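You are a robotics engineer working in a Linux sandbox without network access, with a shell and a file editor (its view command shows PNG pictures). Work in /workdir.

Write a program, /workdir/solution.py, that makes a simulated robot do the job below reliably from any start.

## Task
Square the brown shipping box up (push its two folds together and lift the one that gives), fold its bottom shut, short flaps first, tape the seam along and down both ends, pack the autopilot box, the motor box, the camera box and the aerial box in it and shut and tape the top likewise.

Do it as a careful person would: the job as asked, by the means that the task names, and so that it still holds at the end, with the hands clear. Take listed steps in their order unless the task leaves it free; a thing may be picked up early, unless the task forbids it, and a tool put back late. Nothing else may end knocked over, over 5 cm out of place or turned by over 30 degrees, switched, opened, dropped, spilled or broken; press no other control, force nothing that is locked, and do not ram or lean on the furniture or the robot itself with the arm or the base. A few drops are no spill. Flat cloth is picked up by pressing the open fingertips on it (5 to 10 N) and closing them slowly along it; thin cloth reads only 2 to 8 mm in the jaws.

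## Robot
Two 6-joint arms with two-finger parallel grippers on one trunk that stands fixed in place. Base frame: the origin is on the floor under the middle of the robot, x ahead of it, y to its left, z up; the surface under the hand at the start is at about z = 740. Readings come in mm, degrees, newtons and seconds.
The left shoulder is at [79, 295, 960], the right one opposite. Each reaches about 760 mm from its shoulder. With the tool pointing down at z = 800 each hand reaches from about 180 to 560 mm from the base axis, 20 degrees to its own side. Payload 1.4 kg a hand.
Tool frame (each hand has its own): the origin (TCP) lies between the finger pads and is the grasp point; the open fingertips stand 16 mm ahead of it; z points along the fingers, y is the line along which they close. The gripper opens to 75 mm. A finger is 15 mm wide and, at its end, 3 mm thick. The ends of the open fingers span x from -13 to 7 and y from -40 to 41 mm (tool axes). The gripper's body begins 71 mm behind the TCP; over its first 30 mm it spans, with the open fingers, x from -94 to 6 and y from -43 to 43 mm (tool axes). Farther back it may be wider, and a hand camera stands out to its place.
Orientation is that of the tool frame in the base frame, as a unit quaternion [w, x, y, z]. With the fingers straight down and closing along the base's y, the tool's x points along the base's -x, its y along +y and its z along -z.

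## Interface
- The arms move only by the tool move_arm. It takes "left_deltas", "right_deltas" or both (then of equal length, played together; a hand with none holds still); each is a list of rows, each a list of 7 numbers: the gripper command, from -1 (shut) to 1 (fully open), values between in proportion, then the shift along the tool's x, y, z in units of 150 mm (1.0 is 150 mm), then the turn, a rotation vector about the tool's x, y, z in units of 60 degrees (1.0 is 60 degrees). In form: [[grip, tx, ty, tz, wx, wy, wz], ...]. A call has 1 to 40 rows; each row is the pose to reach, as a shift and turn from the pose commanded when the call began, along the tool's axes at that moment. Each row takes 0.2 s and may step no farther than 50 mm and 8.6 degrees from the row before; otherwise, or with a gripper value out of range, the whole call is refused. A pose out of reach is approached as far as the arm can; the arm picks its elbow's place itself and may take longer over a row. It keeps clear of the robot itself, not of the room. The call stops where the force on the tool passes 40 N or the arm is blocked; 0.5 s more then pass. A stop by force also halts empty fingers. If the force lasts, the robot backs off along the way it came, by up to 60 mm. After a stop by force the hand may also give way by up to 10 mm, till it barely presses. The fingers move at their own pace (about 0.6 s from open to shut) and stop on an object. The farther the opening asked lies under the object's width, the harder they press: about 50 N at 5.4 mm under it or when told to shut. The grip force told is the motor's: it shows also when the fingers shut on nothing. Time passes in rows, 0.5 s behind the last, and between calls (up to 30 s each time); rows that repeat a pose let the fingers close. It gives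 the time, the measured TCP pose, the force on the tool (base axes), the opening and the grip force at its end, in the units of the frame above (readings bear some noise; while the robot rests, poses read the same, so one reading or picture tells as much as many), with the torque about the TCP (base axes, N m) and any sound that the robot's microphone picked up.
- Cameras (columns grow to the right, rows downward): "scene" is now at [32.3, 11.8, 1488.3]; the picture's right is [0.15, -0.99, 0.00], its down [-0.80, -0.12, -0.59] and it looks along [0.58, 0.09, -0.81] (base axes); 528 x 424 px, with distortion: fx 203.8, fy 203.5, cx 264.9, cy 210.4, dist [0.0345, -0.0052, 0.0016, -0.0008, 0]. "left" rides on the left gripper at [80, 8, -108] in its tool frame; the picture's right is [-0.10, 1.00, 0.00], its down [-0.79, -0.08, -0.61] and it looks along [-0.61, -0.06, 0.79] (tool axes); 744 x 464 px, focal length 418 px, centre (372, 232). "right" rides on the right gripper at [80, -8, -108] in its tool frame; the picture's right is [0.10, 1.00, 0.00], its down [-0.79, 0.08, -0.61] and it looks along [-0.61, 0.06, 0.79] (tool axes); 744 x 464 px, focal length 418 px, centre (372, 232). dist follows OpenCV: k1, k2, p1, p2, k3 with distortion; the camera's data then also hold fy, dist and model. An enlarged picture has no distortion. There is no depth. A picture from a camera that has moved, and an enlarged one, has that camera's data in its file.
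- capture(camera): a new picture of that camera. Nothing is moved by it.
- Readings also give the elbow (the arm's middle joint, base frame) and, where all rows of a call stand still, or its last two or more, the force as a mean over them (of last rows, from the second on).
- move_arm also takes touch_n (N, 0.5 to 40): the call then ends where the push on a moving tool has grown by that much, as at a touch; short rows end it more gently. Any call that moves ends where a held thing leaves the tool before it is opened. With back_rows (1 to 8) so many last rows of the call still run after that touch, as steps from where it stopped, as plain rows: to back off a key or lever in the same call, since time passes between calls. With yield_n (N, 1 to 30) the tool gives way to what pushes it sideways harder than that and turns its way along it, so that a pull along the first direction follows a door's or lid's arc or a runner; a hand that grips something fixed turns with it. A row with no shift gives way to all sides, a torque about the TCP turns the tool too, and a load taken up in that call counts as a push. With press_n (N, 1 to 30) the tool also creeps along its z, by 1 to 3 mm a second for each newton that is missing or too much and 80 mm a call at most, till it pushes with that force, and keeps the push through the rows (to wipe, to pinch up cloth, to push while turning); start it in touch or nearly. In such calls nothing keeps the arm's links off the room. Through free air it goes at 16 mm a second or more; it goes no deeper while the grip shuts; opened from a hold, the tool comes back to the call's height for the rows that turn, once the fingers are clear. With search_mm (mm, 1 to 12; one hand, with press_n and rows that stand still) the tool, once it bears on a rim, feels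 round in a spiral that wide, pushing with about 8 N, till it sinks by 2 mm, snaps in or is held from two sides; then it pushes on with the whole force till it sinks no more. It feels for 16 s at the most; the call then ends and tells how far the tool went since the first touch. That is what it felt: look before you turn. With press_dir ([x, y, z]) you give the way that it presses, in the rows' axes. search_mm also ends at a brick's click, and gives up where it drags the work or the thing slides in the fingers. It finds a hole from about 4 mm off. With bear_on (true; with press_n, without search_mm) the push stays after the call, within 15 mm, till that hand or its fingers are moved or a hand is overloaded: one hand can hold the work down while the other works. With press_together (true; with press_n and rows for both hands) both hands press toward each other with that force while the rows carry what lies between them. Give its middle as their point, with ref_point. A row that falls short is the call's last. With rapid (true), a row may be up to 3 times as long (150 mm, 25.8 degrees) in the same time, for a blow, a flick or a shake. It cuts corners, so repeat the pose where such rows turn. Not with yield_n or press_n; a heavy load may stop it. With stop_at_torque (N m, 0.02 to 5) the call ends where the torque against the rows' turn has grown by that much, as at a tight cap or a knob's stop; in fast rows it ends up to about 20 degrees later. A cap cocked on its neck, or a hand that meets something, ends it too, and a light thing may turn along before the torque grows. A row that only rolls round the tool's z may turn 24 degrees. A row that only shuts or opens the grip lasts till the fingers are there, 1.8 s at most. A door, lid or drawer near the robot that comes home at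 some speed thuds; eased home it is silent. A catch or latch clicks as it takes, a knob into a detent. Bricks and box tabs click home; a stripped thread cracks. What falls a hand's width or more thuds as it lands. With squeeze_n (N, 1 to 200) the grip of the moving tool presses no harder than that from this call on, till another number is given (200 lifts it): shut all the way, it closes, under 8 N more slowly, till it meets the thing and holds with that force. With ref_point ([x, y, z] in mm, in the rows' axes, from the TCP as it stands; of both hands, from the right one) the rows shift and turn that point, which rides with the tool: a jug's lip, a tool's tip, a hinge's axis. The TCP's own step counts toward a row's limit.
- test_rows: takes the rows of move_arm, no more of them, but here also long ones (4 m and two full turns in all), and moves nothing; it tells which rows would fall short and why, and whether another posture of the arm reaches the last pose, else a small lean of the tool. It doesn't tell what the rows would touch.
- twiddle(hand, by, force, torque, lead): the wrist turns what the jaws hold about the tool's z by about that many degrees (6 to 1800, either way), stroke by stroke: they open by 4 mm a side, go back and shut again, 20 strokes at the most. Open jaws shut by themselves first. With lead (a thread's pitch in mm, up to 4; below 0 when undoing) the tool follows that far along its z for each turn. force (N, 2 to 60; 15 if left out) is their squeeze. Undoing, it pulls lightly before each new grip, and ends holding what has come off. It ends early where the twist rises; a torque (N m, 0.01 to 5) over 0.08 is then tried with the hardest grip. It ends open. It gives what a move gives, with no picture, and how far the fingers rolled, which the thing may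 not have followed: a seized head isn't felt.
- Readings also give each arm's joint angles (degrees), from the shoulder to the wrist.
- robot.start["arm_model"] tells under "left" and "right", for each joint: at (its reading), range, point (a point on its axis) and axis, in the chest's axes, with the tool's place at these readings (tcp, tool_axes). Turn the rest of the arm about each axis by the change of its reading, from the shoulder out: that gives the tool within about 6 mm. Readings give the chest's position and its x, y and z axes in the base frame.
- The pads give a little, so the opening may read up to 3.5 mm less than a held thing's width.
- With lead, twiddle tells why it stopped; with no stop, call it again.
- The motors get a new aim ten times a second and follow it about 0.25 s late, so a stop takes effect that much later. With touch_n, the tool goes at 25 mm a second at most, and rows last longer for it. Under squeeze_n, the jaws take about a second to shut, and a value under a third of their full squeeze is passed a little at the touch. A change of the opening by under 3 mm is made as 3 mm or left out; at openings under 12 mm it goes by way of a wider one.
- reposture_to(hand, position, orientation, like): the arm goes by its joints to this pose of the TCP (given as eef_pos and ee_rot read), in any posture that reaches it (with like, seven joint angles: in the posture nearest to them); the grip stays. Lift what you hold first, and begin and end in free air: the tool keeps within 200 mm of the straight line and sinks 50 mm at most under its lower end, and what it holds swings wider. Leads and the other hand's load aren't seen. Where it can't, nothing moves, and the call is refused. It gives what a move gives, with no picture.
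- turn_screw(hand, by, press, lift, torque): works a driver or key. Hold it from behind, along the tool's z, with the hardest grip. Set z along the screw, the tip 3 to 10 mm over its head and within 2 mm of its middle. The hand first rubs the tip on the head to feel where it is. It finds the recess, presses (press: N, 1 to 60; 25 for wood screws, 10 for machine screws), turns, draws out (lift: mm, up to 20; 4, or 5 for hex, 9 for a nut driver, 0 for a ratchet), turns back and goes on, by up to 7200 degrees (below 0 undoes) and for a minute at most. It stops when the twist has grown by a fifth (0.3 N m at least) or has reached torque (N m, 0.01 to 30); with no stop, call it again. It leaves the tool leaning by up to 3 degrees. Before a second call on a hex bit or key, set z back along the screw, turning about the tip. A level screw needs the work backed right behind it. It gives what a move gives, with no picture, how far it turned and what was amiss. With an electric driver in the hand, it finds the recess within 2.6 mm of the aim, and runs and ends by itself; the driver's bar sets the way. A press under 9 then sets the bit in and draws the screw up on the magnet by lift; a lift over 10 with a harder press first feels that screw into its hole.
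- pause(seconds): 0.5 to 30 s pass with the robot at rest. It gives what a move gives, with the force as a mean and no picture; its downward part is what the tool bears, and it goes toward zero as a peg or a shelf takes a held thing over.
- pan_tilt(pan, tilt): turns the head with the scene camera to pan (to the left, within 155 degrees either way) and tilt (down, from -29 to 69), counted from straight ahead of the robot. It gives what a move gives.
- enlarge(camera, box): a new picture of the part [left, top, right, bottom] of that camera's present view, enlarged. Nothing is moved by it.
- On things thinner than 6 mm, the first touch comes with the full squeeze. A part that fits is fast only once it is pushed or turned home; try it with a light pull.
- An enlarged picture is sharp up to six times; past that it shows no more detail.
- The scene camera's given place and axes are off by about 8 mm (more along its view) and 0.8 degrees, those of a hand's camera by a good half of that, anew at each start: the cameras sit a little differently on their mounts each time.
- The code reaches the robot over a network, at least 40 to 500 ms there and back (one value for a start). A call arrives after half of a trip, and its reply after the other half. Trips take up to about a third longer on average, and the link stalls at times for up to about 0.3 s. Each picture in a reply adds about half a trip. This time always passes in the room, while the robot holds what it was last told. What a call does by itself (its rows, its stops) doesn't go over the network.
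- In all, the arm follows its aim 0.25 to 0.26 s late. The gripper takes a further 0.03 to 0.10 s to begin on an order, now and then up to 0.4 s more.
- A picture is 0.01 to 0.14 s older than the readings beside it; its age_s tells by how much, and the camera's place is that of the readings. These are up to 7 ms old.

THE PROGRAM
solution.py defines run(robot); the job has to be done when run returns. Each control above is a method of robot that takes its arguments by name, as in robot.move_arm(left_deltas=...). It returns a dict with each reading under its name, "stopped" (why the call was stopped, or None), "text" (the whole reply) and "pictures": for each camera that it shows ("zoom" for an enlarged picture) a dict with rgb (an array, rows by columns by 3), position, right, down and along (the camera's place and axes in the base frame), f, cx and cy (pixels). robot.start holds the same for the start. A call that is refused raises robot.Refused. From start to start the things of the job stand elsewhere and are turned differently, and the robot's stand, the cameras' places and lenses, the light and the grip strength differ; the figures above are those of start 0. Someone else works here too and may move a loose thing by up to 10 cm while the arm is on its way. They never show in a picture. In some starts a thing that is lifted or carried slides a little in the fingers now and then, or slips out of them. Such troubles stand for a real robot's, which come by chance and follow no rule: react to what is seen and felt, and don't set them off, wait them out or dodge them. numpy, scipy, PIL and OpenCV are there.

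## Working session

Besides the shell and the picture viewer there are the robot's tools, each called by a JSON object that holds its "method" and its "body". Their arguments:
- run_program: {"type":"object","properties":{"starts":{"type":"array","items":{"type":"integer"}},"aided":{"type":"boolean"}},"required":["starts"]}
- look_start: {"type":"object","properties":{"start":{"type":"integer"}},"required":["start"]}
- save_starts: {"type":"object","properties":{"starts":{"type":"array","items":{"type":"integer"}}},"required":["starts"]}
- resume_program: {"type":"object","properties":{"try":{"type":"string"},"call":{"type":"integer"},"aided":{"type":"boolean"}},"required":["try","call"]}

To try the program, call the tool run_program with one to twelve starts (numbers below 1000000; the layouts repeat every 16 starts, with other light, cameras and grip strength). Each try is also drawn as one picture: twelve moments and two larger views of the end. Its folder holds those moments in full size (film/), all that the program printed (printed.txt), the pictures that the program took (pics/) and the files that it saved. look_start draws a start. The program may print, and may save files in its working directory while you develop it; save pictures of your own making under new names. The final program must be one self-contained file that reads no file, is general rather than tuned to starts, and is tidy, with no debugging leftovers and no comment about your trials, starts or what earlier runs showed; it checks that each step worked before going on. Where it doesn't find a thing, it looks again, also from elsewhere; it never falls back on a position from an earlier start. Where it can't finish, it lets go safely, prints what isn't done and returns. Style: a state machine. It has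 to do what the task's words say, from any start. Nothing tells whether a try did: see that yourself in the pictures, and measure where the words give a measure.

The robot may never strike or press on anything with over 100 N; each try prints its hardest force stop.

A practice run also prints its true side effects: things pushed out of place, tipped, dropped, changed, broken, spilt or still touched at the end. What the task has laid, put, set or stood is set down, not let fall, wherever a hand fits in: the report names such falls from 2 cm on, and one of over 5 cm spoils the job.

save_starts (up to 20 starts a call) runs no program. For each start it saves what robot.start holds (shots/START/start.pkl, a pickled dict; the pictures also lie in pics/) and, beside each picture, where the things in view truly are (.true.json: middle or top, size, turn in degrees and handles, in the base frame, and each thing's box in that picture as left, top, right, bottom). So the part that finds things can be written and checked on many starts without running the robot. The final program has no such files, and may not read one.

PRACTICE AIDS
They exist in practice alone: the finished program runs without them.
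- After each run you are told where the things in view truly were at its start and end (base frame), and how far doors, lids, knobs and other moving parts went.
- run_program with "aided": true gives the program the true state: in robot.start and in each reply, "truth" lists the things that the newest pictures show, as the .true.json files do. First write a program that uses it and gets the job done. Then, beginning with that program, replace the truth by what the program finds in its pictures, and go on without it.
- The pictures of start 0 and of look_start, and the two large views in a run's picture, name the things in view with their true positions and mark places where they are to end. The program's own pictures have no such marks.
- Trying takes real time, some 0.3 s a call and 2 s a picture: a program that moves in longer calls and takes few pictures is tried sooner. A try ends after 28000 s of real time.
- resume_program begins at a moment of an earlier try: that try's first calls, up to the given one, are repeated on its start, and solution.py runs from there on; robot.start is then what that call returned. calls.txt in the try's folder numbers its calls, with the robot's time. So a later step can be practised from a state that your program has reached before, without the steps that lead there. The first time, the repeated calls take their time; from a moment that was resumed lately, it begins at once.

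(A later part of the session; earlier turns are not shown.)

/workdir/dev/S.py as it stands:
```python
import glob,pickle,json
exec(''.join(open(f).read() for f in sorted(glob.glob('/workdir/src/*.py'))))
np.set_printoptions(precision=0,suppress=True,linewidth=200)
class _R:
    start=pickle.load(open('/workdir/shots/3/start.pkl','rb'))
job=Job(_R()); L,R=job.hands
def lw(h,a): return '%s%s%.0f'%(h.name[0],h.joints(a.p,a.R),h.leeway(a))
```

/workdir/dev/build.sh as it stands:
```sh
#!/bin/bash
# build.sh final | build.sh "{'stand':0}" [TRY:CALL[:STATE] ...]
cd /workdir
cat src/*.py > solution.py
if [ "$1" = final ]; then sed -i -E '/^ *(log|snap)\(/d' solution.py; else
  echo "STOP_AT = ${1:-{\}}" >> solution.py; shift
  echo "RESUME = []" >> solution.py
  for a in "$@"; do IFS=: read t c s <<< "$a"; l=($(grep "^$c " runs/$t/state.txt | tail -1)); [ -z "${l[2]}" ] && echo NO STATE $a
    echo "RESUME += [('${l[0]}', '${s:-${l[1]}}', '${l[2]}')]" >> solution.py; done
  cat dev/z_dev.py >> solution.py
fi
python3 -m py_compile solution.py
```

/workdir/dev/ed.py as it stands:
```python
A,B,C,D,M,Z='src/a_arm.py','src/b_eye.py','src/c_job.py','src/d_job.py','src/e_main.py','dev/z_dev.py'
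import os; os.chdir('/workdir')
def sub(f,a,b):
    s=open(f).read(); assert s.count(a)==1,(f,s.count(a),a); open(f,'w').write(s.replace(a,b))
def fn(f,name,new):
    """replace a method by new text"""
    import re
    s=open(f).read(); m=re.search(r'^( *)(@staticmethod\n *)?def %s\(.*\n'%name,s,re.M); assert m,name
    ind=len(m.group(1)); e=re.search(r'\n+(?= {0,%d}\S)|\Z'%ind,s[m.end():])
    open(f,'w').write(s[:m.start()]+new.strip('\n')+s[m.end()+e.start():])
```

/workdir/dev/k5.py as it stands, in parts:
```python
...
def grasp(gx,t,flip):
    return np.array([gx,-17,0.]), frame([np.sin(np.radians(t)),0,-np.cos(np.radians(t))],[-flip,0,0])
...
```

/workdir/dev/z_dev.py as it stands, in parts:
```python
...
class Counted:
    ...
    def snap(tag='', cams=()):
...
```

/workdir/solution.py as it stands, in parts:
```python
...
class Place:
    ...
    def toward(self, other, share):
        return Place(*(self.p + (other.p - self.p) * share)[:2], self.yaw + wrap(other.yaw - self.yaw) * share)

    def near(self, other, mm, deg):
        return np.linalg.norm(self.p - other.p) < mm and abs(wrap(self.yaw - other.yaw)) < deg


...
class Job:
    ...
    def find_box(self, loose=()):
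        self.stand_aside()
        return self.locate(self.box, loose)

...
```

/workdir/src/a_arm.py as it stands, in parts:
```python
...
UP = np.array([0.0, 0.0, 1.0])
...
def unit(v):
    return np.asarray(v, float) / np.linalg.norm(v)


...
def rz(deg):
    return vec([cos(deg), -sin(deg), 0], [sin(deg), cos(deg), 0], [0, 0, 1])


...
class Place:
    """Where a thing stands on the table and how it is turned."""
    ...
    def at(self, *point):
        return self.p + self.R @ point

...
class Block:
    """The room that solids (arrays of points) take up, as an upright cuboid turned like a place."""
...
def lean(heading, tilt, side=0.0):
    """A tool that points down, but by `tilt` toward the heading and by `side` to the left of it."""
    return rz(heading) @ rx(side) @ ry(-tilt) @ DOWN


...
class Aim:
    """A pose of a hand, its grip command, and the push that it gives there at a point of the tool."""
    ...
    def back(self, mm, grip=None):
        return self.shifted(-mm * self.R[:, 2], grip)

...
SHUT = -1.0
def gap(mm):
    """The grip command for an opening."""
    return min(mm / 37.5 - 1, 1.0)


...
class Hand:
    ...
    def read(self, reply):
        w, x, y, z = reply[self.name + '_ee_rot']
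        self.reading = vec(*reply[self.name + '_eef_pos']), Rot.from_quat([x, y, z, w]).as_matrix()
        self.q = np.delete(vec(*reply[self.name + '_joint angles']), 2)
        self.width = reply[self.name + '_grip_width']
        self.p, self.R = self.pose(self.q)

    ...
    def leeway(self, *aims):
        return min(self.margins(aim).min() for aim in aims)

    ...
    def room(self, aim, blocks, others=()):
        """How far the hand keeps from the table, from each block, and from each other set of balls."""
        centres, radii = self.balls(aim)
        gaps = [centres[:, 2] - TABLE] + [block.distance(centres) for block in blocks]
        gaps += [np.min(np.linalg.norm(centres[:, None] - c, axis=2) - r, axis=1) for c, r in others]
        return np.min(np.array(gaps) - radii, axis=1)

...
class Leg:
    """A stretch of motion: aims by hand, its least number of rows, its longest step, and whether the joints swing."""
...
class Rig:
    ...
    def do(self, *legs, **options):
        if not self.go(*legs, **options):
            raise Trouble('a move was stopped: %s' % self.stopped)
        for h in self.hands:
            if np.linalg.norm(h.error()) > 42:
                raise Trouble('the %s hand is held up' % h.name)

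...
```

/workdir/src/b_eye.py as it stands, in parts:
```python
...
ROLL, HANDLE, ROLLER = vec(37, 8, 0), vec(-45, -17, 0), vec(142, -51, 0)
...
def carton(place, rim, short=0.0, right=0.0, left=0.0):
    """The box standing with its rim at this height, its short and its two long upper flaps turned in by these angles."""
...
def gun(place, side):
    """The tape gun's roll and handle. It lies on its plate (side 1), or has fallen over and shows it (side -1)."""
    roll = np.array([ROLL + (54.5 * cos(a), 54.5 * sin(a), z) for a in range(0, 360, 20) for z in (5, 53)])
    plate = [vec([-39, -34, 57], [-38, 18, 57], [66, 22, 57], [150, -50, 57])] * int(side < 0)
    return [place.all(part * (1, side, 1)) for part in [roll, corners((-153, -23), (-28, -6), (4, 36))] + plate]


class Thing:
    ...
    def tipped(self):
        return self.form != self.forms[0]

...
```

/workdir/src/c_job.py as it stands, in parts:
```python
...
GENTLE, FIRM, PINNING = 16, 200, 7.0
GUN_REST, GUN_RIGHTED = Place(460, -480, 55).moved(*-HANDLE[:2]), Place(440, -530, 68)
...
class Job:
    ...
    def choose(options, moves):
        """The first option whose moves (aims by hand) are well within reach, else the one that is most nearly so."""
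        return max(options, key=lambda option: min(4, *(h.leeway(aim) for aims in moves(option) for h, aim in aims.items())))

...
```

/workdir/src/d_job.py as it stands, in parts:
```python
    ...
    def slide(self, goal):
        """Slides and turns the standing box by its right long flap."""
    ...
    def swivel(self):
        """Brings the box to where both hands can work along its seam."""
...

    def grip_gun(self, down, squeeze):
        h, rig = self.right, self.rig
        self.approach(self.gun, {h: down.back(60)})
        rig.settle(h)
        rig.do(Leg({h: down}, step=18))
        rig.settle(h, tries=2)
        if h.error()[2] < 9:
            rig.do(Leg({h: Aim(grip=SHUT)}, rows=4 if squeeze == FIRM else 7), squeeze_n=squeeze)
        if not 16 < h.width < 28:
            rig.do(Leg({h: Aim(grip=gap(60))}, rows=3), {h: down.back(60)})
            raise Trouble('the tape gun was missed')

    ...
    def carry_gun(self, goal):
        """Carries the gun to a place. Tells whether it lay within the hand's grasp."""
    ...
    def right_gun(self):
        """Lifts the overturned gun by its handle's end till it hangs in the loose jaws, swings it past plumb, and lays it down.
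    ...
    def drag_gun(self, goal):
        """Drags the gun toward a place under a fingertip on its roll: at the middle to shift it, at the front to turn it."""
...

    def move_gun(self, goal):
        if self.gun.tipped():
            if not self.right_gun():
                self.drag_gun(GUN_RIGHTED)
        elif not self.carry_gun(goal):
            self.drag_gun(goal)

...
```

View /workdir/mont.png

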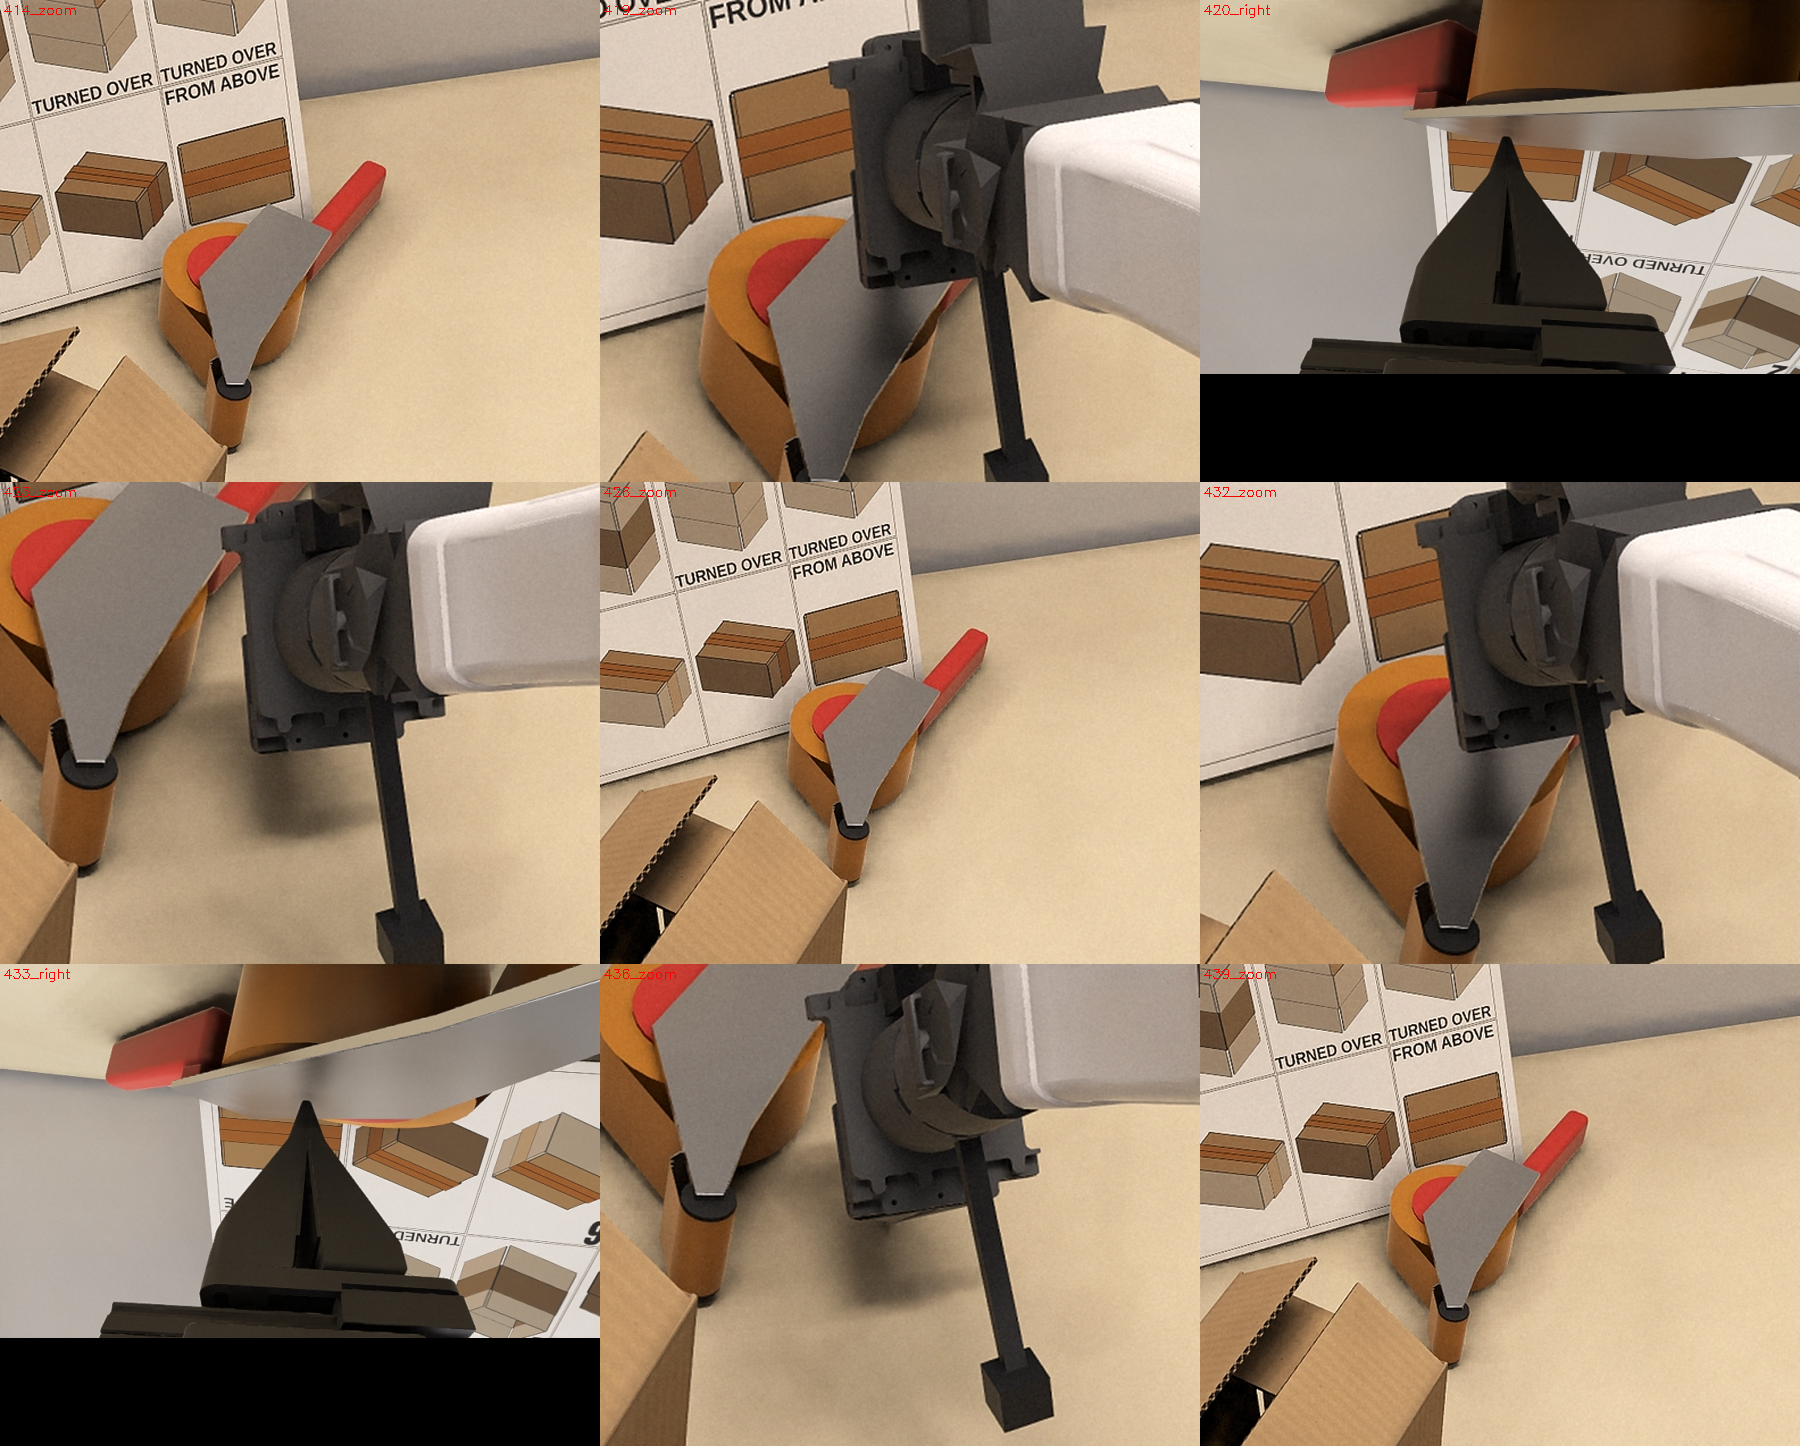

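```bash
cd /workdir; grep -n "class Place" -A38 src/a_arm.py | cut -c1-140; grep -n "^def lean" -A5 src/a_arm.py; python3 - <<'EOF'
exec(open('/workdir/dev/ed.py').read())
fn(D,'move_gun','''    def tow_gun(self, goal):
        """Tows the gun toward a place by its roller. Tells whether that lay within the hand's grasp."""
        h, place, side = self.right, self.gun.place, self.gun.form[0]
        way = unit(goal.p - place.p) * min(np.linalg.norm(goal.p - place.p), 160)

        def pinch(turn, tilt, roll, share, grip):
            return Aim(place.at(*ROLLER * (1, side, 1) + UP * 44) + way * share, lean(place.yaw + 180 - 29 * side + turn, tilt) @ rz(roll), grip)

        jaws = self.choose(product((0, -20, 20, -40, 40), range(0, 50, 8), (180, 0)), lambda jaws: [{h: pinch(*jaws, s, SHUT)} for s in (0, 1)])
        pinch = partial(pinch, *jaws)
        if h.leeway(pinch(0, SHUT), pinch(1, SHUT)) < 0:
            return False
        self.grip_gun(pinch(0, gap(60)), GENTLE, 45)
        snap('pinched')
        self.rig.do(Leg({h: pinch(1, SHUT)}, step=15), Leg({h: pinch(1, SHUT)}, rows=2))
        snap('towed')
        self.rig.do(Leg({h: Aim(grip=gap(60))}, rows=3), {h: pinch(1, gap(60)).back(60)}, squeeze_n=FIRM)
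        return True

    def move_gun(self, goal):
        """Rights or carries the gun. One that lies beyond the grasp is dragged, or towed where a drag has left it lying."""
        if self.right_gun() if self.gun.tipped() else self.carry_gun(goal):
            return
        self.gun.misses, goal = self.gun.misses + 1, GUN_RIGHTED if self.gun.tipped() else goal
        if self.gun.misses % 2 or not self.tow_gun(goal):
            self.drag_gun(goal)
''')
sub(D,"def grip_gun(self, down, squeeze):","def grip_gun(self, down, squeeze, widest=28):")
sub(D,"if not 16 < h.width < 28:","if not 16 < h.width < widest:")
EOF
cat > /tmp/t.py <<'EOF'
exec(open('/workdir/dev/S.py').read())
log=snap=lambda *a:None
job.gun.place,job.gun.form=Place(752,-282,136),(-1,)
def gg(down,*a): print(lw(R,down), down.p, down.R[:,2]*100, down.R[:,0]*100, R.room(down,[Block(Place(440,-35,-40),carton(Place(440,-35,-40),177,90,50,50))])); raise SystemExit
job.grip_gun=gg
print(job.tow_gun(GUN_RIGHTED))
EOF
python3 /tmp/t.py
```

```text
76:class Place:
77-    """Where a thing stands on the table and how it is turned."""
78-
79-    def __init__(self, x, y, yaw):
80-        self.x, self.y, self.yaw = x, y, yaw
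81-        self.p, self.R = vec(x, y, TABLE), rz(yaw)
82-
83-    def at(self, *point):
84-        return self.p + self.R @ point
85-
86-    def all(self, points):
87-        return self.p + points @ self.R.T
88-
89-    def local(self, points):
90-        return (points - self.p) @ self.R
91-
92-    def moved(self, u, v, turn=0.0):
93-        return Place(*self.at(u, v, 0)[:2], self.yaw + turn)
94-
95-    def toward(self, other, share):
96-        return Place(*(self.p + (other.p - self.p) * share)[:2], self.yaw + wrap(other.yaw - self.yaw) * share)
97-
98-    def near(self, other, mm, deg):
99-        return np.linalg.norm(self.p - other.p) < mm and abs(wrap(self.yaw - other.yaw)) < deg
100-
101-
102-class Block:
103-    """The room that solids (arrays of points) take up, as an upright cuboid turned like a place."""
104-
105-    def __init__(self, place, solids):
106-        points = place.local(np.concatenate(solids))
107-        self.place, self.low, self.high = place, points.min(axis=0), points.max(axis=0)
108-
109-    def distance(self, points):
110-        local = self.place.local(points)
111-        return np.linalg.norm(np.maximum(np.maximum(self.low - local, local - self.high), 0), axis=-1)
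112-
113-
114-def lean(heading, tilt, side=0.0):
114:def lean(heading, tilt, side=0.0):
115-    """A tool that points down, but by `tilt` toward the heading and by `side` to the left of it."""
116-    return rz(heading) @ rx(side) @ ry(-tilt) @ DOWN
117-
118-
119-# ---------------------------------------------------------------- the arms
r[  9.  65.  50.  43. 100.  22.]5 [ 614. -220.  784.] [ 39. -11. -91.] [-88.  24. -41.] [30.  8.]
```

```bash
cd /workdir; dev/build.sh "{'ready_gun':11,'tape_seam':0,'!':3}" 117_start563:231:ready_gun && cat dev/extra_563.py >> solution.py && python3 -m py_compile solution.py && echo built
```

```text
built
```

{"method": "resume_program", "body": {"try": "116_start563", "call": 356, "aided": true}}

```text
start 563: the program ran to its end; ended at 1474 s after 335 calls; force stops 0; side effects: none; picture: runs/120_start563/film.png
truly, at the start (base frame, mm): brown shipping box middle [433.0, -65.0, 742.0], turned -90.0 degrees; autopilot box middle [334.0, 151.0, 755.0], turned 113.0 degrees; brown shipping box inside top [389.0, -65.0, 818.0], turned -90.0 degrees; motor box middle [576.0, 229.0, 760.0], turned 79.0 degrees; camera box middle [478.0, 144.0, 757.0], turned 5.0 degrees; aerial box middle [615.0, 132.0, 755.0], turned -86.0 degrees; brown shipping box front bottom flap middle [344.0, -65.0, 742.0], turned to 0.0 degrees (shut 90.0, open 0.0); brown shipping box left bottom flap middle [348.0, -29.0, 748.0], turned to 0.0 degrees (shut 90.0, open 0.0); brown shipping box back bottom flap middle [344.0, -215.0, 751.0], turned to 0.0 degrees (shut 90.0, open 0.0); brown shipping box left wall middle [433.0, -29.0, 748.0], turned to 2.0 degrees (shut 90.0, open 0.0); brown shipping box back wall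 middle [433.0, -214.0, 751.0], turned to 178.0 degrees (shut 90.0, open 0.0); brown shipping box front top flap middle [522.0, -65.0, 742.0], turned to 0.0 degrees (shut 90.0, open 0.0); brown shipping box left top flap middle [518.0, -29.0, 748.0], turned to 0.0 degrees (shut 90.0, open 0.0); brown shipping box back top flap middle [522.0, -214.0, 751.0], turned to 0.0 degrees (shut 90.0, open 0.0); red tape gun middle [525.0, -443.0, 769.0], turned 4.0 degrees
truly, at the end (base frame, mm): brown shipping box middle [417.0, -92.0, 866.0], turned -37.0 degrees; autopilot box middle [351.0, 256.0, 755.0], turned -90.0 degrees; brown shipping box inside top [464.0, -31.0, 911.0], turned -37.0 degrees; motor box middle [576.0, 229.0, 760.0], turned 79.0 degrees; camera box middle [341.0, 349.0, 757.0], turned -90.0 degrees; aerial box middle [439.0, 264.0, 755.0], turned 90.0 degrees
truly, parts that move: brown shipping box front bottom flap turns from 90 (shut) to 0 (open) degrees: 0 at the start, 0 to 53.3 on the way, 44.8 at the end; brown shipping box left bottom flap turns from 90 (shut) to 0 (open) degrees: 0 at the start, 0 to 91.3 on the way, 90.4 at the end; brown shipping box back bottom flap turns from 90 (shut) to 0 (open) degrees: 0 at the start, 0 to 68.3 on the way, 51.5 at the end; brown shipping box left wall turns from 90 (shut) to 0 (open) degrees: 2 at the start, 2 to 88.2 on the way, 87.5 at the end; brown shipping box back wall turns from 90 (shut) to 0 (open) degrees: 178 at the start, 91.8 to 178 on the way, 92.5 at the end; brown shipping box front top flap turns from 90 (shut) to 0 (open) degrees: 0 at the start, 0 to 2.6 on the way, 2.2 at the end; brown shipping box left top flap turns from 90 (shut) to 0 (open) degrees: 0 at the start,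 0 to 0 on the way, -0 at the end; brown shipping box back top flap turns from 90 (shut) to 0 (open) degrees: 0 at the start, 0 to 1.8 on the way, 1.7 at the end
not done: shut its bottom, tape its bottom, pack the small boxes, shut its top, tape its top, put the tape gun back
```

```bash
cd /workdir; cut -c1-170 runs/120_start563/log.txt | head -95; grep "^==\|^!!" runs/120_start563/log.txt | cut -c1-60 | tr '\n' ';'; tail -22 runs/120_start563/log.txt | cut -c1-190; sed -n '110,173p' src/d_job.py
```

```text
== ready_gun #236 t746
 .withdraw:957 #237 t747 R[74 -537 978] e[-1 0 -1] r0 F[-1 2 -3] w0 
 see #238 tape ok [0.8] (752 -282 136) [-1] 
 .drag_gun:1794 #239 t758 R[749 -275 840] e[-1 3 2] r0 F[-9 -1 1] w0 
 see #240 tape NO [0.68, 0.68] (752 -282 136) [-1] err(2 0 1) 
 .drag_gun:1795 #243 t769 R[649 -367 837] e[0 -7 -1] r1 F[0 -2 -1] w0 
== ready_gun #243 t769
 .withdraw:957 #244 t774 R[75 -538 978] e[1 0 0] r1 F[1 -2 0] w0 
 see #245 tape ok [0.8] (752 -281 136) [-1] 
 .grip_gun:1702 #246 t785 R[591 -214 821] e[-1 -1 0] r0 F[-6 -1 0] w60 
 see #247 tape NO [0.02, 0.17] (752 -281 136) [-1] err(3 1 1) 
 .grip_gun:1704 #248 t788 R[621 -221 770] e[-2 -1 -1] r0 F[-6 -1 0] w60 
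 .grip_gun:1707 #249 t793 R[624 -222 770] e[2 -1 -1] r0 F[-4 0 0] w24 
 snap #250 pinched back_b=53 front_b=53 front_t=3 left_b=91 right_b=89 {'centre': [386.0, -100.0, 866.0], 'yaw': -40.0, 'tilt': 90}
 .tow_gun:1811 #251 t797 R[498 -318 768] e[1 2 -2] r1 F[3 1 0] w24 
 snap #252 towed back_b=53 front_b=53 front_t=3 leftW=87 left_b=91 right_b=89 {'centre': [386.0, -100.0, 866.0], 'yaw': -40.0, 'tilt': 90}
 .tow_gun:1813 #253 t800 R[469 -313 822] e[2 -1 0] r1 F[2 -1 -1] w60 
== ready_gun #253 t800
 .withdraw:957 #254 t804 R[74 -539 978] e[-1 -1 -1] r0 F[0 -1 -1] w60 
 see #255 tape ok [0.84] (628 -364 141) [-1] 
 .drag_gun:1794 #256 t812 R[625 -360 839] e[-1 1 1] r1 F[1 0 0] w0 
 see #257 tape NO [0.83] (628 -364 141) [-1] err(0 2 0) 
 .drag_gun:1795 #260 t820 R[527 -452 836] e[-2 -4 -2] r1 F[-1 1 -2] w0 
== ready_gun #260 t820
 .withdraw:957 #261 t825 R[75 -538 978] e[1 0 -1] r1 F[0 -3 0] w0 
 see #262 tape ok [0.8] (553 -458 110) [-1] 
 .drag_gun:1794 #263 t834 R[551 -454 840] e[-1 1 2] r0 F[2 0 0] w0 
 see #264 tape NO [0.78, 0.78] (553 -458 110) [-1] err(2 2 1) 
 .drag_gun:1795 #267 t844 R[441 -528 837] e[-2 -2 -1] r1 F[-4 2 -1] w0 
== ready_gun #267 t844
 .withdraw:957 #268 t848 R[74 -538 979] e[-1 0 1] r1 F[0 -1 1] w0 
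 see #269 tape ok [0.79] (460 -536 100) [-1] err(3 1 0) 
 .drag_gun:1794 #270 t856 R[459 -532 837] e[-1 0 -1] r1 F[-6 4 0] w0 
 see #271 tape NO [0.78, 0.78] (460 -536 100) [-1] err(3 1 0) 
 .drag_gun:1795 #274 t866 R[421 -522 838] e[0 -3 0] r0 F[4 -1 -1] w0 
== ready_gun #274 t866
 .withdraw:957 #275 t869 R[75 -539 980] e[0 -2 1] r1 F[1 -2 1] w0 
 see #276 tape ok [0.81] (428 -530 87) [-1] err(4 0 1) 
 .drag_gun:1794 #277 t877 R[429 -460 839] e[-3 -2 1] r1 F[-3 0 0] w0 
 see #278 tape NO [0.74, 0.74] (428 -530 87) [-1] err(4 0 1) 
 .drag_gun:1795 #280 t886 R[490 -465 836] e[1 1 -2] r1 F[-2 0 -1] w0 
== ready_gun #280 t886
 .withdraw:957 #281 t890 R[76 -537 978] e[1 0 0] r0 F[1 -4 0] w0 
 see #282 tape ok [0.85] (429 -480 6) [-1] err(2 1 -1) 
 .grip_gun:1702 #283 t898 R[308 -477 808] e[0 -2 0] r0 F[2 -2 0] w60 
 see #284 tape NO [0.81] (429 -480 6) [-1] err(2 1 -1) 
 .grip_gun:1704 #285 t900 R[306 -476 748] e[-2 0 0] r0 F[-1 0 1] w60 
 .grip_gun:1707 #286 t905 R[307 -475 747] e[-1 1 -1] r1 F[0 2 1] w22 
 .right_gun:1764 #287 t908 R[327 -471 857] e[-8 2 -1] r2 F[-2 0 -4] w22 
 .right_gun:1766 #288 t914 R[406 -424 1030] e[-1 3 5] r1 F[0 1 -5] w22 
 snap #289 hang back_b=53 front_b=53 front_t=3 left_b=91 right_b=89 {'centre': [386.0, -100.0, 866.0], 'yaw': -40.0, 'tilt': 90}
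 .right_gun:1769 #290 t917 R[409 -420 1027] e[-2 -2 2] r1 F[-2 4 -6] w22 
 snap #291 swung back_b=53 front_b=53 front_t=3 right_b=89 {'centre': [386.0, -100.0, 866.0], 'yaw': -40.0, 'tilt': 90}
 .right_gun:1772 #292 t921 R[410 -549 959] e[15 1 25] r6 F[-1 2 1] w23 
 snap #293 half {'centre': [386.0, -100.0, 866.0], 'yaw': -40.0, 'tilt': 90}
 .right_gun:1774 #294 t926 R[403 -647 766] e[8 -5 14] r3 F[-1 2 3] w22 
 snap #295 laid {'centre': [386.0, -100.0, 866.0], 'yaw': -40.0, 'tilt': 90}
 .right_gun:1779 #296 t929 R[395 -640 821] e[0 1 -1] r1 F[4 -3 -1] w60 
== ready_gun #296 t929
 .withdraw:957 #297 t932 R[73 -538 980] e[-2 0 1] r0 F[1 -2 2] w60 
 see #298 tape ok [0.85] (441 -541 67) err(5 1 2) 
 .grip_gun:1702 #299 t941 R[431 -605 810] e[0 2 1] r0 F[-5 6 0] w60 
 see #300 tape NO [0.81] (441 -541 67) err(5 1 2) 
 .grip_gun:1704 #304 t946 R[440 -586 757] e[0 -3 3] r1 F[3 -3 0] w60 
 .grip_gun:1707 #307 t951 R[440 -582 758] e[0 2 4] r1 F[-4 2 1] w22 
 .take_gun:1718 #308 t952 R[443 -581 797] e[2 2 3] r0 F[0 0 -5] w22 
 .leave_gun:1723 #309 t954 R[467 -473 796] e[3 2 1] r1 F[4 -3 -5] w22 
 .leave_gun:1725 #311 t958 R[471 -472 767] e[7 3 12] r2 F[0 -1 -1] w22 
 .leave_gun:1728 #312 t960 R[446 -500 816] e[-1 -2 -2] r0 F[0 0 -1] w60 
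 .withdraw:957 #313 t964 R[307 -418 1001] e[1 -1 -1] r0 F[3 -1 2] w60 
== ready_gun #313 t964
 .withdraw:957 #314 t966 R[72 -537 982] e[-2 0 3] r1 F[0 1 -1] w60 
 see #315 tape ok [0.86] (481 -433 55) 
== swivel #315 t966
 .withdraw:957 #316 t972 L[309 412 996] e[2 -1 0] r1 F[1 1 1] w46 R[305 -416 997] e[-1 1 -5] r1 F[-1 -1 -1] w60 
 see #317 shipping ok [0.89, 0.9] (440 -41 -40) [177 91 42 42] back_b=53 front_b=53 front_t=3 leftW=87 left_b=91 right_b=89
 .slide:1558 #318 t976 L[415 -43 1042] e[1 -1 -1] r0 F[-5 2 -2] w50 
 see #319 shipping NO [0.9] (440 -41 -40) [177 91 42 42] back_b=53 front_b=53 front_t=3 leftW=87 left_b=91 right_b=89
 .slide:1559 #320 t979 L[399 -65 957] e[3 -2 8] r1 F[1 0 3] w50 
 .slide:1561 #323 t984 L[410 -76 948] e[-6 1 -1] r1 F[-2 2 2] w2 
 .slide:1563 #326 t990 L[438 -49 1031] e[7 4 -12] r2 F[-3 0 -3] w46 
== swivel #326 t990
 .withdraw:957 #327 t994 L[308 414 998] e[0 0 2] r0 F[3 0 2] w46 R[306 -416 998] e[0 0 -4] r1 F[0 -1 -1] w60 
 see #328 shipping ok [0.92, 0.92] (465 -27 -41) [177 91 42 42] err(2 1 -1) front_b=43 leftW=88 left_b=91 right_b=89
 .slide:1558 #329 t998 L[438 -29 1042] e[0 -1 0] r0 F[-6 2 -3] w50 
 see #330 shipping NO [0.93] (465 -27 -41) [177 91 42 42] err(2 1 -1) back_b=52 front_b=43 leftW=88 left_b=91 right_b=89
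 .slide:1559 #331 t1001 L[422 -50 957] e[2 -2 8] r1 F[1 -1 2] w50 
 .slide:1561 #334 t1006 L[413 -77 948] e[-3 0 -1] r1 F[4 -1 2] w2 
 .slide:1563 #336 t1010 L[435 -50 1029] e[3 3 -13] r2 F[0 -1 -2] w46 
== swivel #336 t1010
 .withdraw:957 #337 t1014 L[310 412 997] e[2 -2 1] r0 F[1 0 0] w46 R[306 -416 998] e[0 0 -4] r1 F[0 0 0] w60 
 see #338 shipping ok [0.93, 0.93] (465 -29 -40) [177 91 42 42] err(3 1 0) front_b=43 leftW=88 left_b=91 right_b=89
 .slide:1558 #339 t1018 L[436 -30 1042] e[-2 0 -1] r0 F[-2 2 0] w50 
 see #340 shipping NO [0.93] (465 -29 -40) [177 91 42 42] err(3 1 0) back_b=52 front_b=43 leftW=88 left_b=91 right_b=89
 .slide:1559 #341 t1021 L[422 -52 955] e[2 -1 6] r1 F[0 1 2] w50 
== ready_gun #236 t746;== ready_gun #243 t769;== ready_gun #253 t800;== ready_gun #260 t820;== ready_gun #267 t844;== ready_gun #274 t866;== ready_gun #280 t886;== ready_gun #296 t929;== ready_gun #313 t964;== swivel #315 t966;== swivel #326 t990;== swivel #336 t1010;== swivel #347 t1031;== swivel #358 t1053;== swivel #369 t1074;== swivel #378 t1093;== swivel #389 t1114;== swivel #398 t1134;== swivel #407 t1153;== swivel #418 t1174;== swivel #429 t1196;== swivel #439 t1216;== swivel #449 t1236;== swivel #460 t1258;== swivel #471 t1279;== swivel #481 t1299;== swivel #492 t1321;== swivel #503 t1342;== swivel #512 t1362;== swivel #521 t1381;== swivel #530 t1400;== swivel #541 t1422;== swivel #552 t1444;== let_go #563 t1465;== end #566 t1474; .slide:1563 #541 t1422 L[435 -51 1031] e[3 3 -12] r2 F[-3 1 -3] w46 
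== swivel #541 t1422
 .withdraw:957 #542 t1426 L[307 413 997] e[-1 -1 1] r0 F[2 0 2] w46 R[307 -416 1001] e[1 0 -1] r0 F[-1 1 1] w60 
 see #543 shipping ok [0.92] (463 -36 -40) [177 91 42 42] err(4 0 -1) front_b=43 leftW=88 left_b=90 right_b=89
 .slide:1558 #544 t1431 L[436 -36 1041] e[-1 1 -2] r0 F[-5 3 -2] w50 
 see #545 shipping NO [0.93] (463 -36 -40) [177 91 42 42] err(4 0 -1) back_b=53 front_b=43 leftW=88 left_b=90 right_b=89
 .slide:1559 #546 t1434 L[420 -59 955] e[1 0 6] r1 F[2 0 3] w50 
 .slide:1561 #549 t1439 L[414 -79 947] e[-2 -2 -2] r1 F[-1 0 1] w2 
 .slide:1563 #552 t1444 L[435 -48 1032] e[3 6 -10] r2 F[-2 0 -1] w46 
== swivel #552 t1444
 .withdraw:957 #553 t1448 L[309 414 996] e[2 0 0] r0 F[3 0 1] w46 R[307 -416 1001] e[1 0 -1] r0 F[0 0 0] w60 
 see #554 shipping ok [0.92] (462 -33 -38) [177 91 42 42] err(3 0 0) front_b=43 leftW=88 left_b=90 right_b=89
 .slide:1558 #555 t1452 L[434 -36 1046] e[-2 -1 3] r0 F[-1 1 0] w50 
 see #556 shipping NO [0.92] (462 -33 -38) [177 91 42 42] err(3 0 0) back_b=52 front_b=43 leftW=88 left_b=90 right_b=89
 .slide:1559 #557 t1455 L[420 -58 957] e[2 -1 7] r1 F[2 0 2] w50 
 .slide:1561 #560 t1460 L[413 -78 947] e[-3 -1 -2] r1 F[4 -2 4] w2 
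 .slide:1563 #563 t1465 L[434 -47 1034] e[3 6 -9] r3 F[-1 -1 -2] w46 
== let_go #563 t1465
 .relax:2102 #564 t1467 L[435 -47 1034] e[0 1 0] r0 F[2 -2 -1] w46 R[307 -416 1000] e[0 0 -1] r0 F[-1 1 -1] w60 
 .draw_back:2110 #565 t1468 R[291 -410 1061] e[0 -1 -1] r0 F[-2 1 -2] w60 
 .withdraw:957 #566 t1474 L[168 499 975] e[-2 -1 0] r0 F[3 2 2] w46 R[74 -537 982] e[-1 0 3] r1 F[1 0 0] w60 
== end #566 t1474
    def on_flap(self, place, side, angle, spot, tilt, grip, press=0.0):
        """The left jaws across a long flap that is turned in by an angle, at a spot along it and off its hinge."""
        turn = place.R @ rx(side * angle)
        point = place.at(0, 75 * side, self.box.form[0] - 0.5) + turn @ (spot[0], 0, spot[1])
        return Aim(point, turn @ lean(0, tilt), grip, -UP * press)

    def slide(self, goal):
        """Slides and turns the standing box by its right long flap."""
        h, rig, start, angle = self.left, self.rig, self.box.place, self.box.form[2]

        def pinch(tilt, share, grip, out=0.0, up=0.0):
            return {h: self.on_flap(start.toward(goal, share), -1, angle, (-30, 56 + out), tilt, grip).shifted(UP * up)}

        above = 42, 22 + 60 * abs(sin(angle))
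        tilt = self.choose((40, 46, 52, 58, 34), lambda tilt: [pinch(tilt, s, SHUT, *z) for s in (0, 1) for z in ((), above)])
        pinch = partial(pinch, tilt)
        self.approach(self.box, pinch(0, gap(50), *above))
        rig.do(pinch(0, gap(50), 42), Leg(pinch(0, gap(50)), step=20))
        rig.settle(h, tries=2)
        rig.do(Leg(pinch(0, SHUT), rows=4), *(Leg(pinch(share, SHUT, 2), step=15) for share in (0.3, 0.6, 1)), pinch(1, SHUT))
        rig.settle(h, tries=2)
        rig.do(Leg(pinch(1, gap(46)), rows=3), pinch(1, gap(46), 42), pinch(1, gap(46), *above))
        self.box.place = goal

    def bring_home(self, loose=()):
        """Tells whether the box stands where both hands reach its flaps, and slides it there if not."""
        home = STANDING if self.end == 'bottom' else self.packing
        if self.find_box(loose).near(home, 42, 14):
            return True
        self.slide(home)
        return False

    def spread(self):
        """Bends the long flaps out a little, against each other: one that leans in would stop the short flaps."""
        if not self.bring_home():
            return 'spread'
        place, rim = self.box.place, self.box.form[0]

        def push(angle, force=0.0, up=0.0):
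            aims = {}
            for h in self.hands:
                outward = -h.side * place.R[:, 1]
                tip = place.at(0, 0, rim + 58 * cos(angle) + up) + outward * (69 + 58 * sin(angle))
                aims[h] = point_aim(tip, lean(bearing(place.R[:, 0] * h.side) + 20 * h.side, 42), SHUT, outward * force)
            return aims

        self.approach(self.box, push(-15, up=50))
        self.rig.do(Leg(push(-15), step=20), Leg(push(0), step=10), Leg(push(14, 2.5), step=6))
        self.rig.wait(3)
        snap('spread')
        self.rig.do(Leg(push(-10), step=15), push(-15, up=50))
        return 'short_flaps' if self.end == 'bottom' else 'pack'

    def swivel(self):
        """Brings the box to where both hands can work along its seam."""
        if self.box.form[2] > 80:
            return 'hold'
        unsure = tuple(10 * (5 < angle < 38) for angle in self.box.form[2:])
        if self.find_box((0, 0) + unsure).near(self.taping[self.end], 16, 6):
            return 'long_flaps'
        self.slide(self.taping[self.end])
        return 'swivel'

    # ------------------------------------------------------------ folding the flaps
```

```bash
cd /workdir; grep "see.*shipping ok" runs/120_start563/log.txt | sed -E 's/.*\] (\([-0-9 ]+\)) \[177.*/\1/' | tr '\n' ' '; python3 - <<'EOF'
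exec(open('/workdir/dev/ed.py').read())
fn(D,'swivel','''    def swivel(self):
        """Brings the box to where both hands can work along its seam. By a folded flap, which gives, it follows less well."""
        if self.box.form[2] > 80:
            return 'hold'
        unsure = tuple(10 * (5 < angle < 38) for angle in self.box.form[2:])
        place, goal, folded = self.find_box((0, 0) + unsure), self.taping[self.end], self.box.form[2] > 30
        if place.near(goal, *(24, 8) if folded else (16, 6)):
            return 'long_flaps'
        self.slide(place.toward(goal, 1.5) if folded and place.near(goal, 50, 18) else goal)
        return 'swivel'
''')
EOF
sed -n '/def long_flaps/,/def hold/p' src/d_job.py
cat > dev/extra_563c.py <<'EOF'

extra0 = extra


def extra(job):
    extra0(job)
    job.gun.place, job.gun.form = Place(752, -282, 136), (-1,)
    run = job.run

    def go(state):
        job.find_box(); job.slide(Place(425, -5, -48))
        run('swivel')
    job.run = go
EOF
dev/build.sh "{'swivel':5,'tape':0,'!':2}" 117_start563:231:swivel && cat dev/extra_563.py dev/extra_563c.py >> solution.py && python3 -m py_compile solution.py && echo built
```

```text
(440 -41 -40) (465 -27 -41) (465 -29 -40) (466 -32 -40) (465 -31 -38) (468 -30 -36) (465 -32 -37) (465 -30 -40) (462 -33 -38) (466 -35 -38) (467 -31 -38) (465 -27 -38) (468 -29 -38) (466 -30 -38) (463 -28 -39) (468 -29 -38) (463 -30 -38) (467 -31 -38) (466 -28 -38) (465 -33 -38) (468 -32 -38) (458 -30 -39) (463 -36 -40) (462 -33 -38)     def long_flaps(self):
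        """Pinches each long flap at its near end and creases it, bearing down so that the box does not tip."""
        h, rig = self.left, self.rig

        def tilted(tilt, angle, grip, back=0.0, press=0.0):
            aim = self.on_flap(self.box.place, side, angle, (-104, 51), tilt, grip, press)
            return {h: aim.back(back) if back else aim}

        for index, side, tilts in ((2, -1, range(72, 53, -2)), (3, 1, range(80, 57, -2))):
            rest = self.box.form[index]
            if rest > 38:
                continue
            ends = (rest, SHUT, 46), (42, SHUT, 46), (74, SHUT)
            pinch = partial(tilted, self.choose(tilts, lambda tilt: [tilted(tilt, *end) for end in ends]))
            self.approach(self.box, pinch(rest, gap(48), 46))
            rig.do(Leg(pinch(rest, gap(48)), step=20))
            rig.settle(h, tries=2)
            rig.do(Leg(pinch(rest, SHUT), rows=4))
            if not 1.0 < h.width < 9:
                raise Trouble('a long flap was missed')
            self.box.reform(index, 22.0)
            rig.do(*(pinch(angle, SHUT, press=press) for angle, press in zip(np.linspace(rest, 74, 4), (4, 8, 8, 8))))
            rig.wait(4)
            snap()
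            creased = h.width > 1.0 and h.error()[2] < 28
            rig.do(pinch(42, SHUT, press=6), Leg(pinch(42, SHUT), rows=2), Leg(pinch(42, gap(19)), rows=3), pinch(42, gap(19), 46))
            if not creased:
                raise Trouble('a long flap was not creased')
            self.box.reform(index, 42.0)
        return 'hold'

    def hold(self):
built
```

{"method": "resume_program", "body": {"try": "116_start563", "call": 356, "aided": true}}

```text
start 563: the program ran to its end; ended at 808 s after 40 calls; force stops 0; side effects: spares carton back bottom is still touched; spares carton front bottom is still touched; picture: runs/121_start563/film.png
truly, at the start (base frame, mm): brown shipping box middle [433.0, -65.0, 742.0], turned -90.0 degrees; autopilot box middle [334.0, 151.0, 755.0], turned 113.0 degrees; brown shipping box inside top [389.0, -65.0, 818.0], turned -90.0 degrees; motor box middle [576.0, 229.0, 760.0], turned 79.0 degrees; camera box middle [478.0, 144.0, 757.0], turned 5.0 degrees; aerial box middle [615.0, 132.0, 755.0], turned -86.0 degrees; brown shipping box front bottom flap middle [344.0, -65.0, 742.0], turned to 0.0 degrees (shut 90.0, open 0.0); brown shipping box left bottom flap middle [348.0, -29.0, 748.0], turned to 0.0 degrees (shut 90.0, open 0.0); brown shipping box back bottom flap middle [344.0, -215.0, 751.0], turned to 0.0 degrees (shut 90.0, open 0.0); brown shipping box left wall middle [433.0, -29.0, 748.0], turned to 2.0 degrees (shut 90.0, open 0.0); brown shipping box back wall middle [433.0, -214.0, 751.0], turned to 178.0 degrees (shut 90.0, open 0.0); brown shipping box front top flap middle [522.0, -65.0, 742.0], turned to 0.0 degrees (shut 90.0, open 0.0); brown shipping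 box left top flap middle [518.0, -29.0, 748.0], turned to 0.0 degrees (shut 90.0, open 0.0); brown shipping box back top flap middle [522.0, -214.0, 751.0], turned to 0.0 degrees (shut 90.0, open 0.0); red tape gun middle [525.0, -443.0, 769.0], turned 4.0 degrees
truly, at the end (base frame, mm): brown shipping box middle [405.0, -122.0, 866.0], turned -35.0 degrees; autopilot box middle [351.0, 256.0, 755.0], turned -90.0 degrees; camera box middle [341.0, 349.0, 757.0], turned -90.0 degrees; aerial box middle [439.0, 264.0, 755.0], turned 90.0 degrees; brown shipping box left bottom flap middle [390.0, -20.0, 912.0], turned to 91.0 degrees (shut 90.0, open 0.0); brown shipping box left wall middle [360.0, 3.0, 866.0], turned to 87.4 degrees (shut 90.0, open 0.0); brown shipping box front bottom flap middle [427.0, -91.0, 917.0], turned to 90.3 degrees (shut 90.0, open 0.0); brown shipping box back bottom flap middle [476.0, -31.0, 917.0], turned to 90.3 degrees (shut 90.0, open 0.0); brown shipping box back wall middle [498.0, 0.0, 866.0], turned to 92.6 degrees (shut 90.0, open 0.0); brown shipping box right bottom flap middle [513.0, -102.0, 913.0], turned to 90.3 degrees (shut 90.0, open 0.0); brown shipping box left top flap middle [360.0, 3.0, 781.0], turned to -0.0 degrees (shut 90.0, open 0.0); brown shipping box front top flap middle [407.0, -119.0, 778.0], turned to 4.5 degrees (shut 90.0, open 0.0); brown shipping box right wall middle [544.0, -125.0, 866.0], turned to 87.4 degrees (shut 90.0, open 0.0); brown shipping box right top flap middle [543.0, -124.0, 781.0], turned to 1.0 degrees (shut 90.0, open 0.0)
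truly, parts that move: brown shipping box front bottom flap turns from 90 (shut) to 0 (open) degrees: 0 at the start, 0 to 90.3 on the way, 90.3 at the end; brown shipping box left bottom flap turns from 90 (shut) to 0 (open) degrees: 0 at the start, 0 to 91.3 on the way, 91 at the end; brown shipping box back bottom flap turns from 90 (shut) to 0 (open) degrees: 0 at the start, 0 to 90.3 on the way, 90.3 at the end; brown shipping box left wall turns from 90 (shut) to 0 (open) degrees: 2 at the start, 2 to 87.7 on the way, 87.4 at the end; brown shipping box back wall turns from 90 (shut) to 0 (open) degrees: 178 at the start, 92.3 to 178 on the way, 92.6 at the end; brown shipping box front top flap turns from 90 (shut) to 0 (open) degrees: 0 at the start, 0 to 4.5 on the way, 4.5 at the end; brown shipping box left top flap turns from 90 (shut) to 0 (open) degrees: 0 at the start, 0 to 0 on the way, -0 at the end; brown shipping box back top flap turns from 90 (shut) to 0 (open) degrees: 0 at the start, 0 to 1.7 on the way, 0 at the end
```

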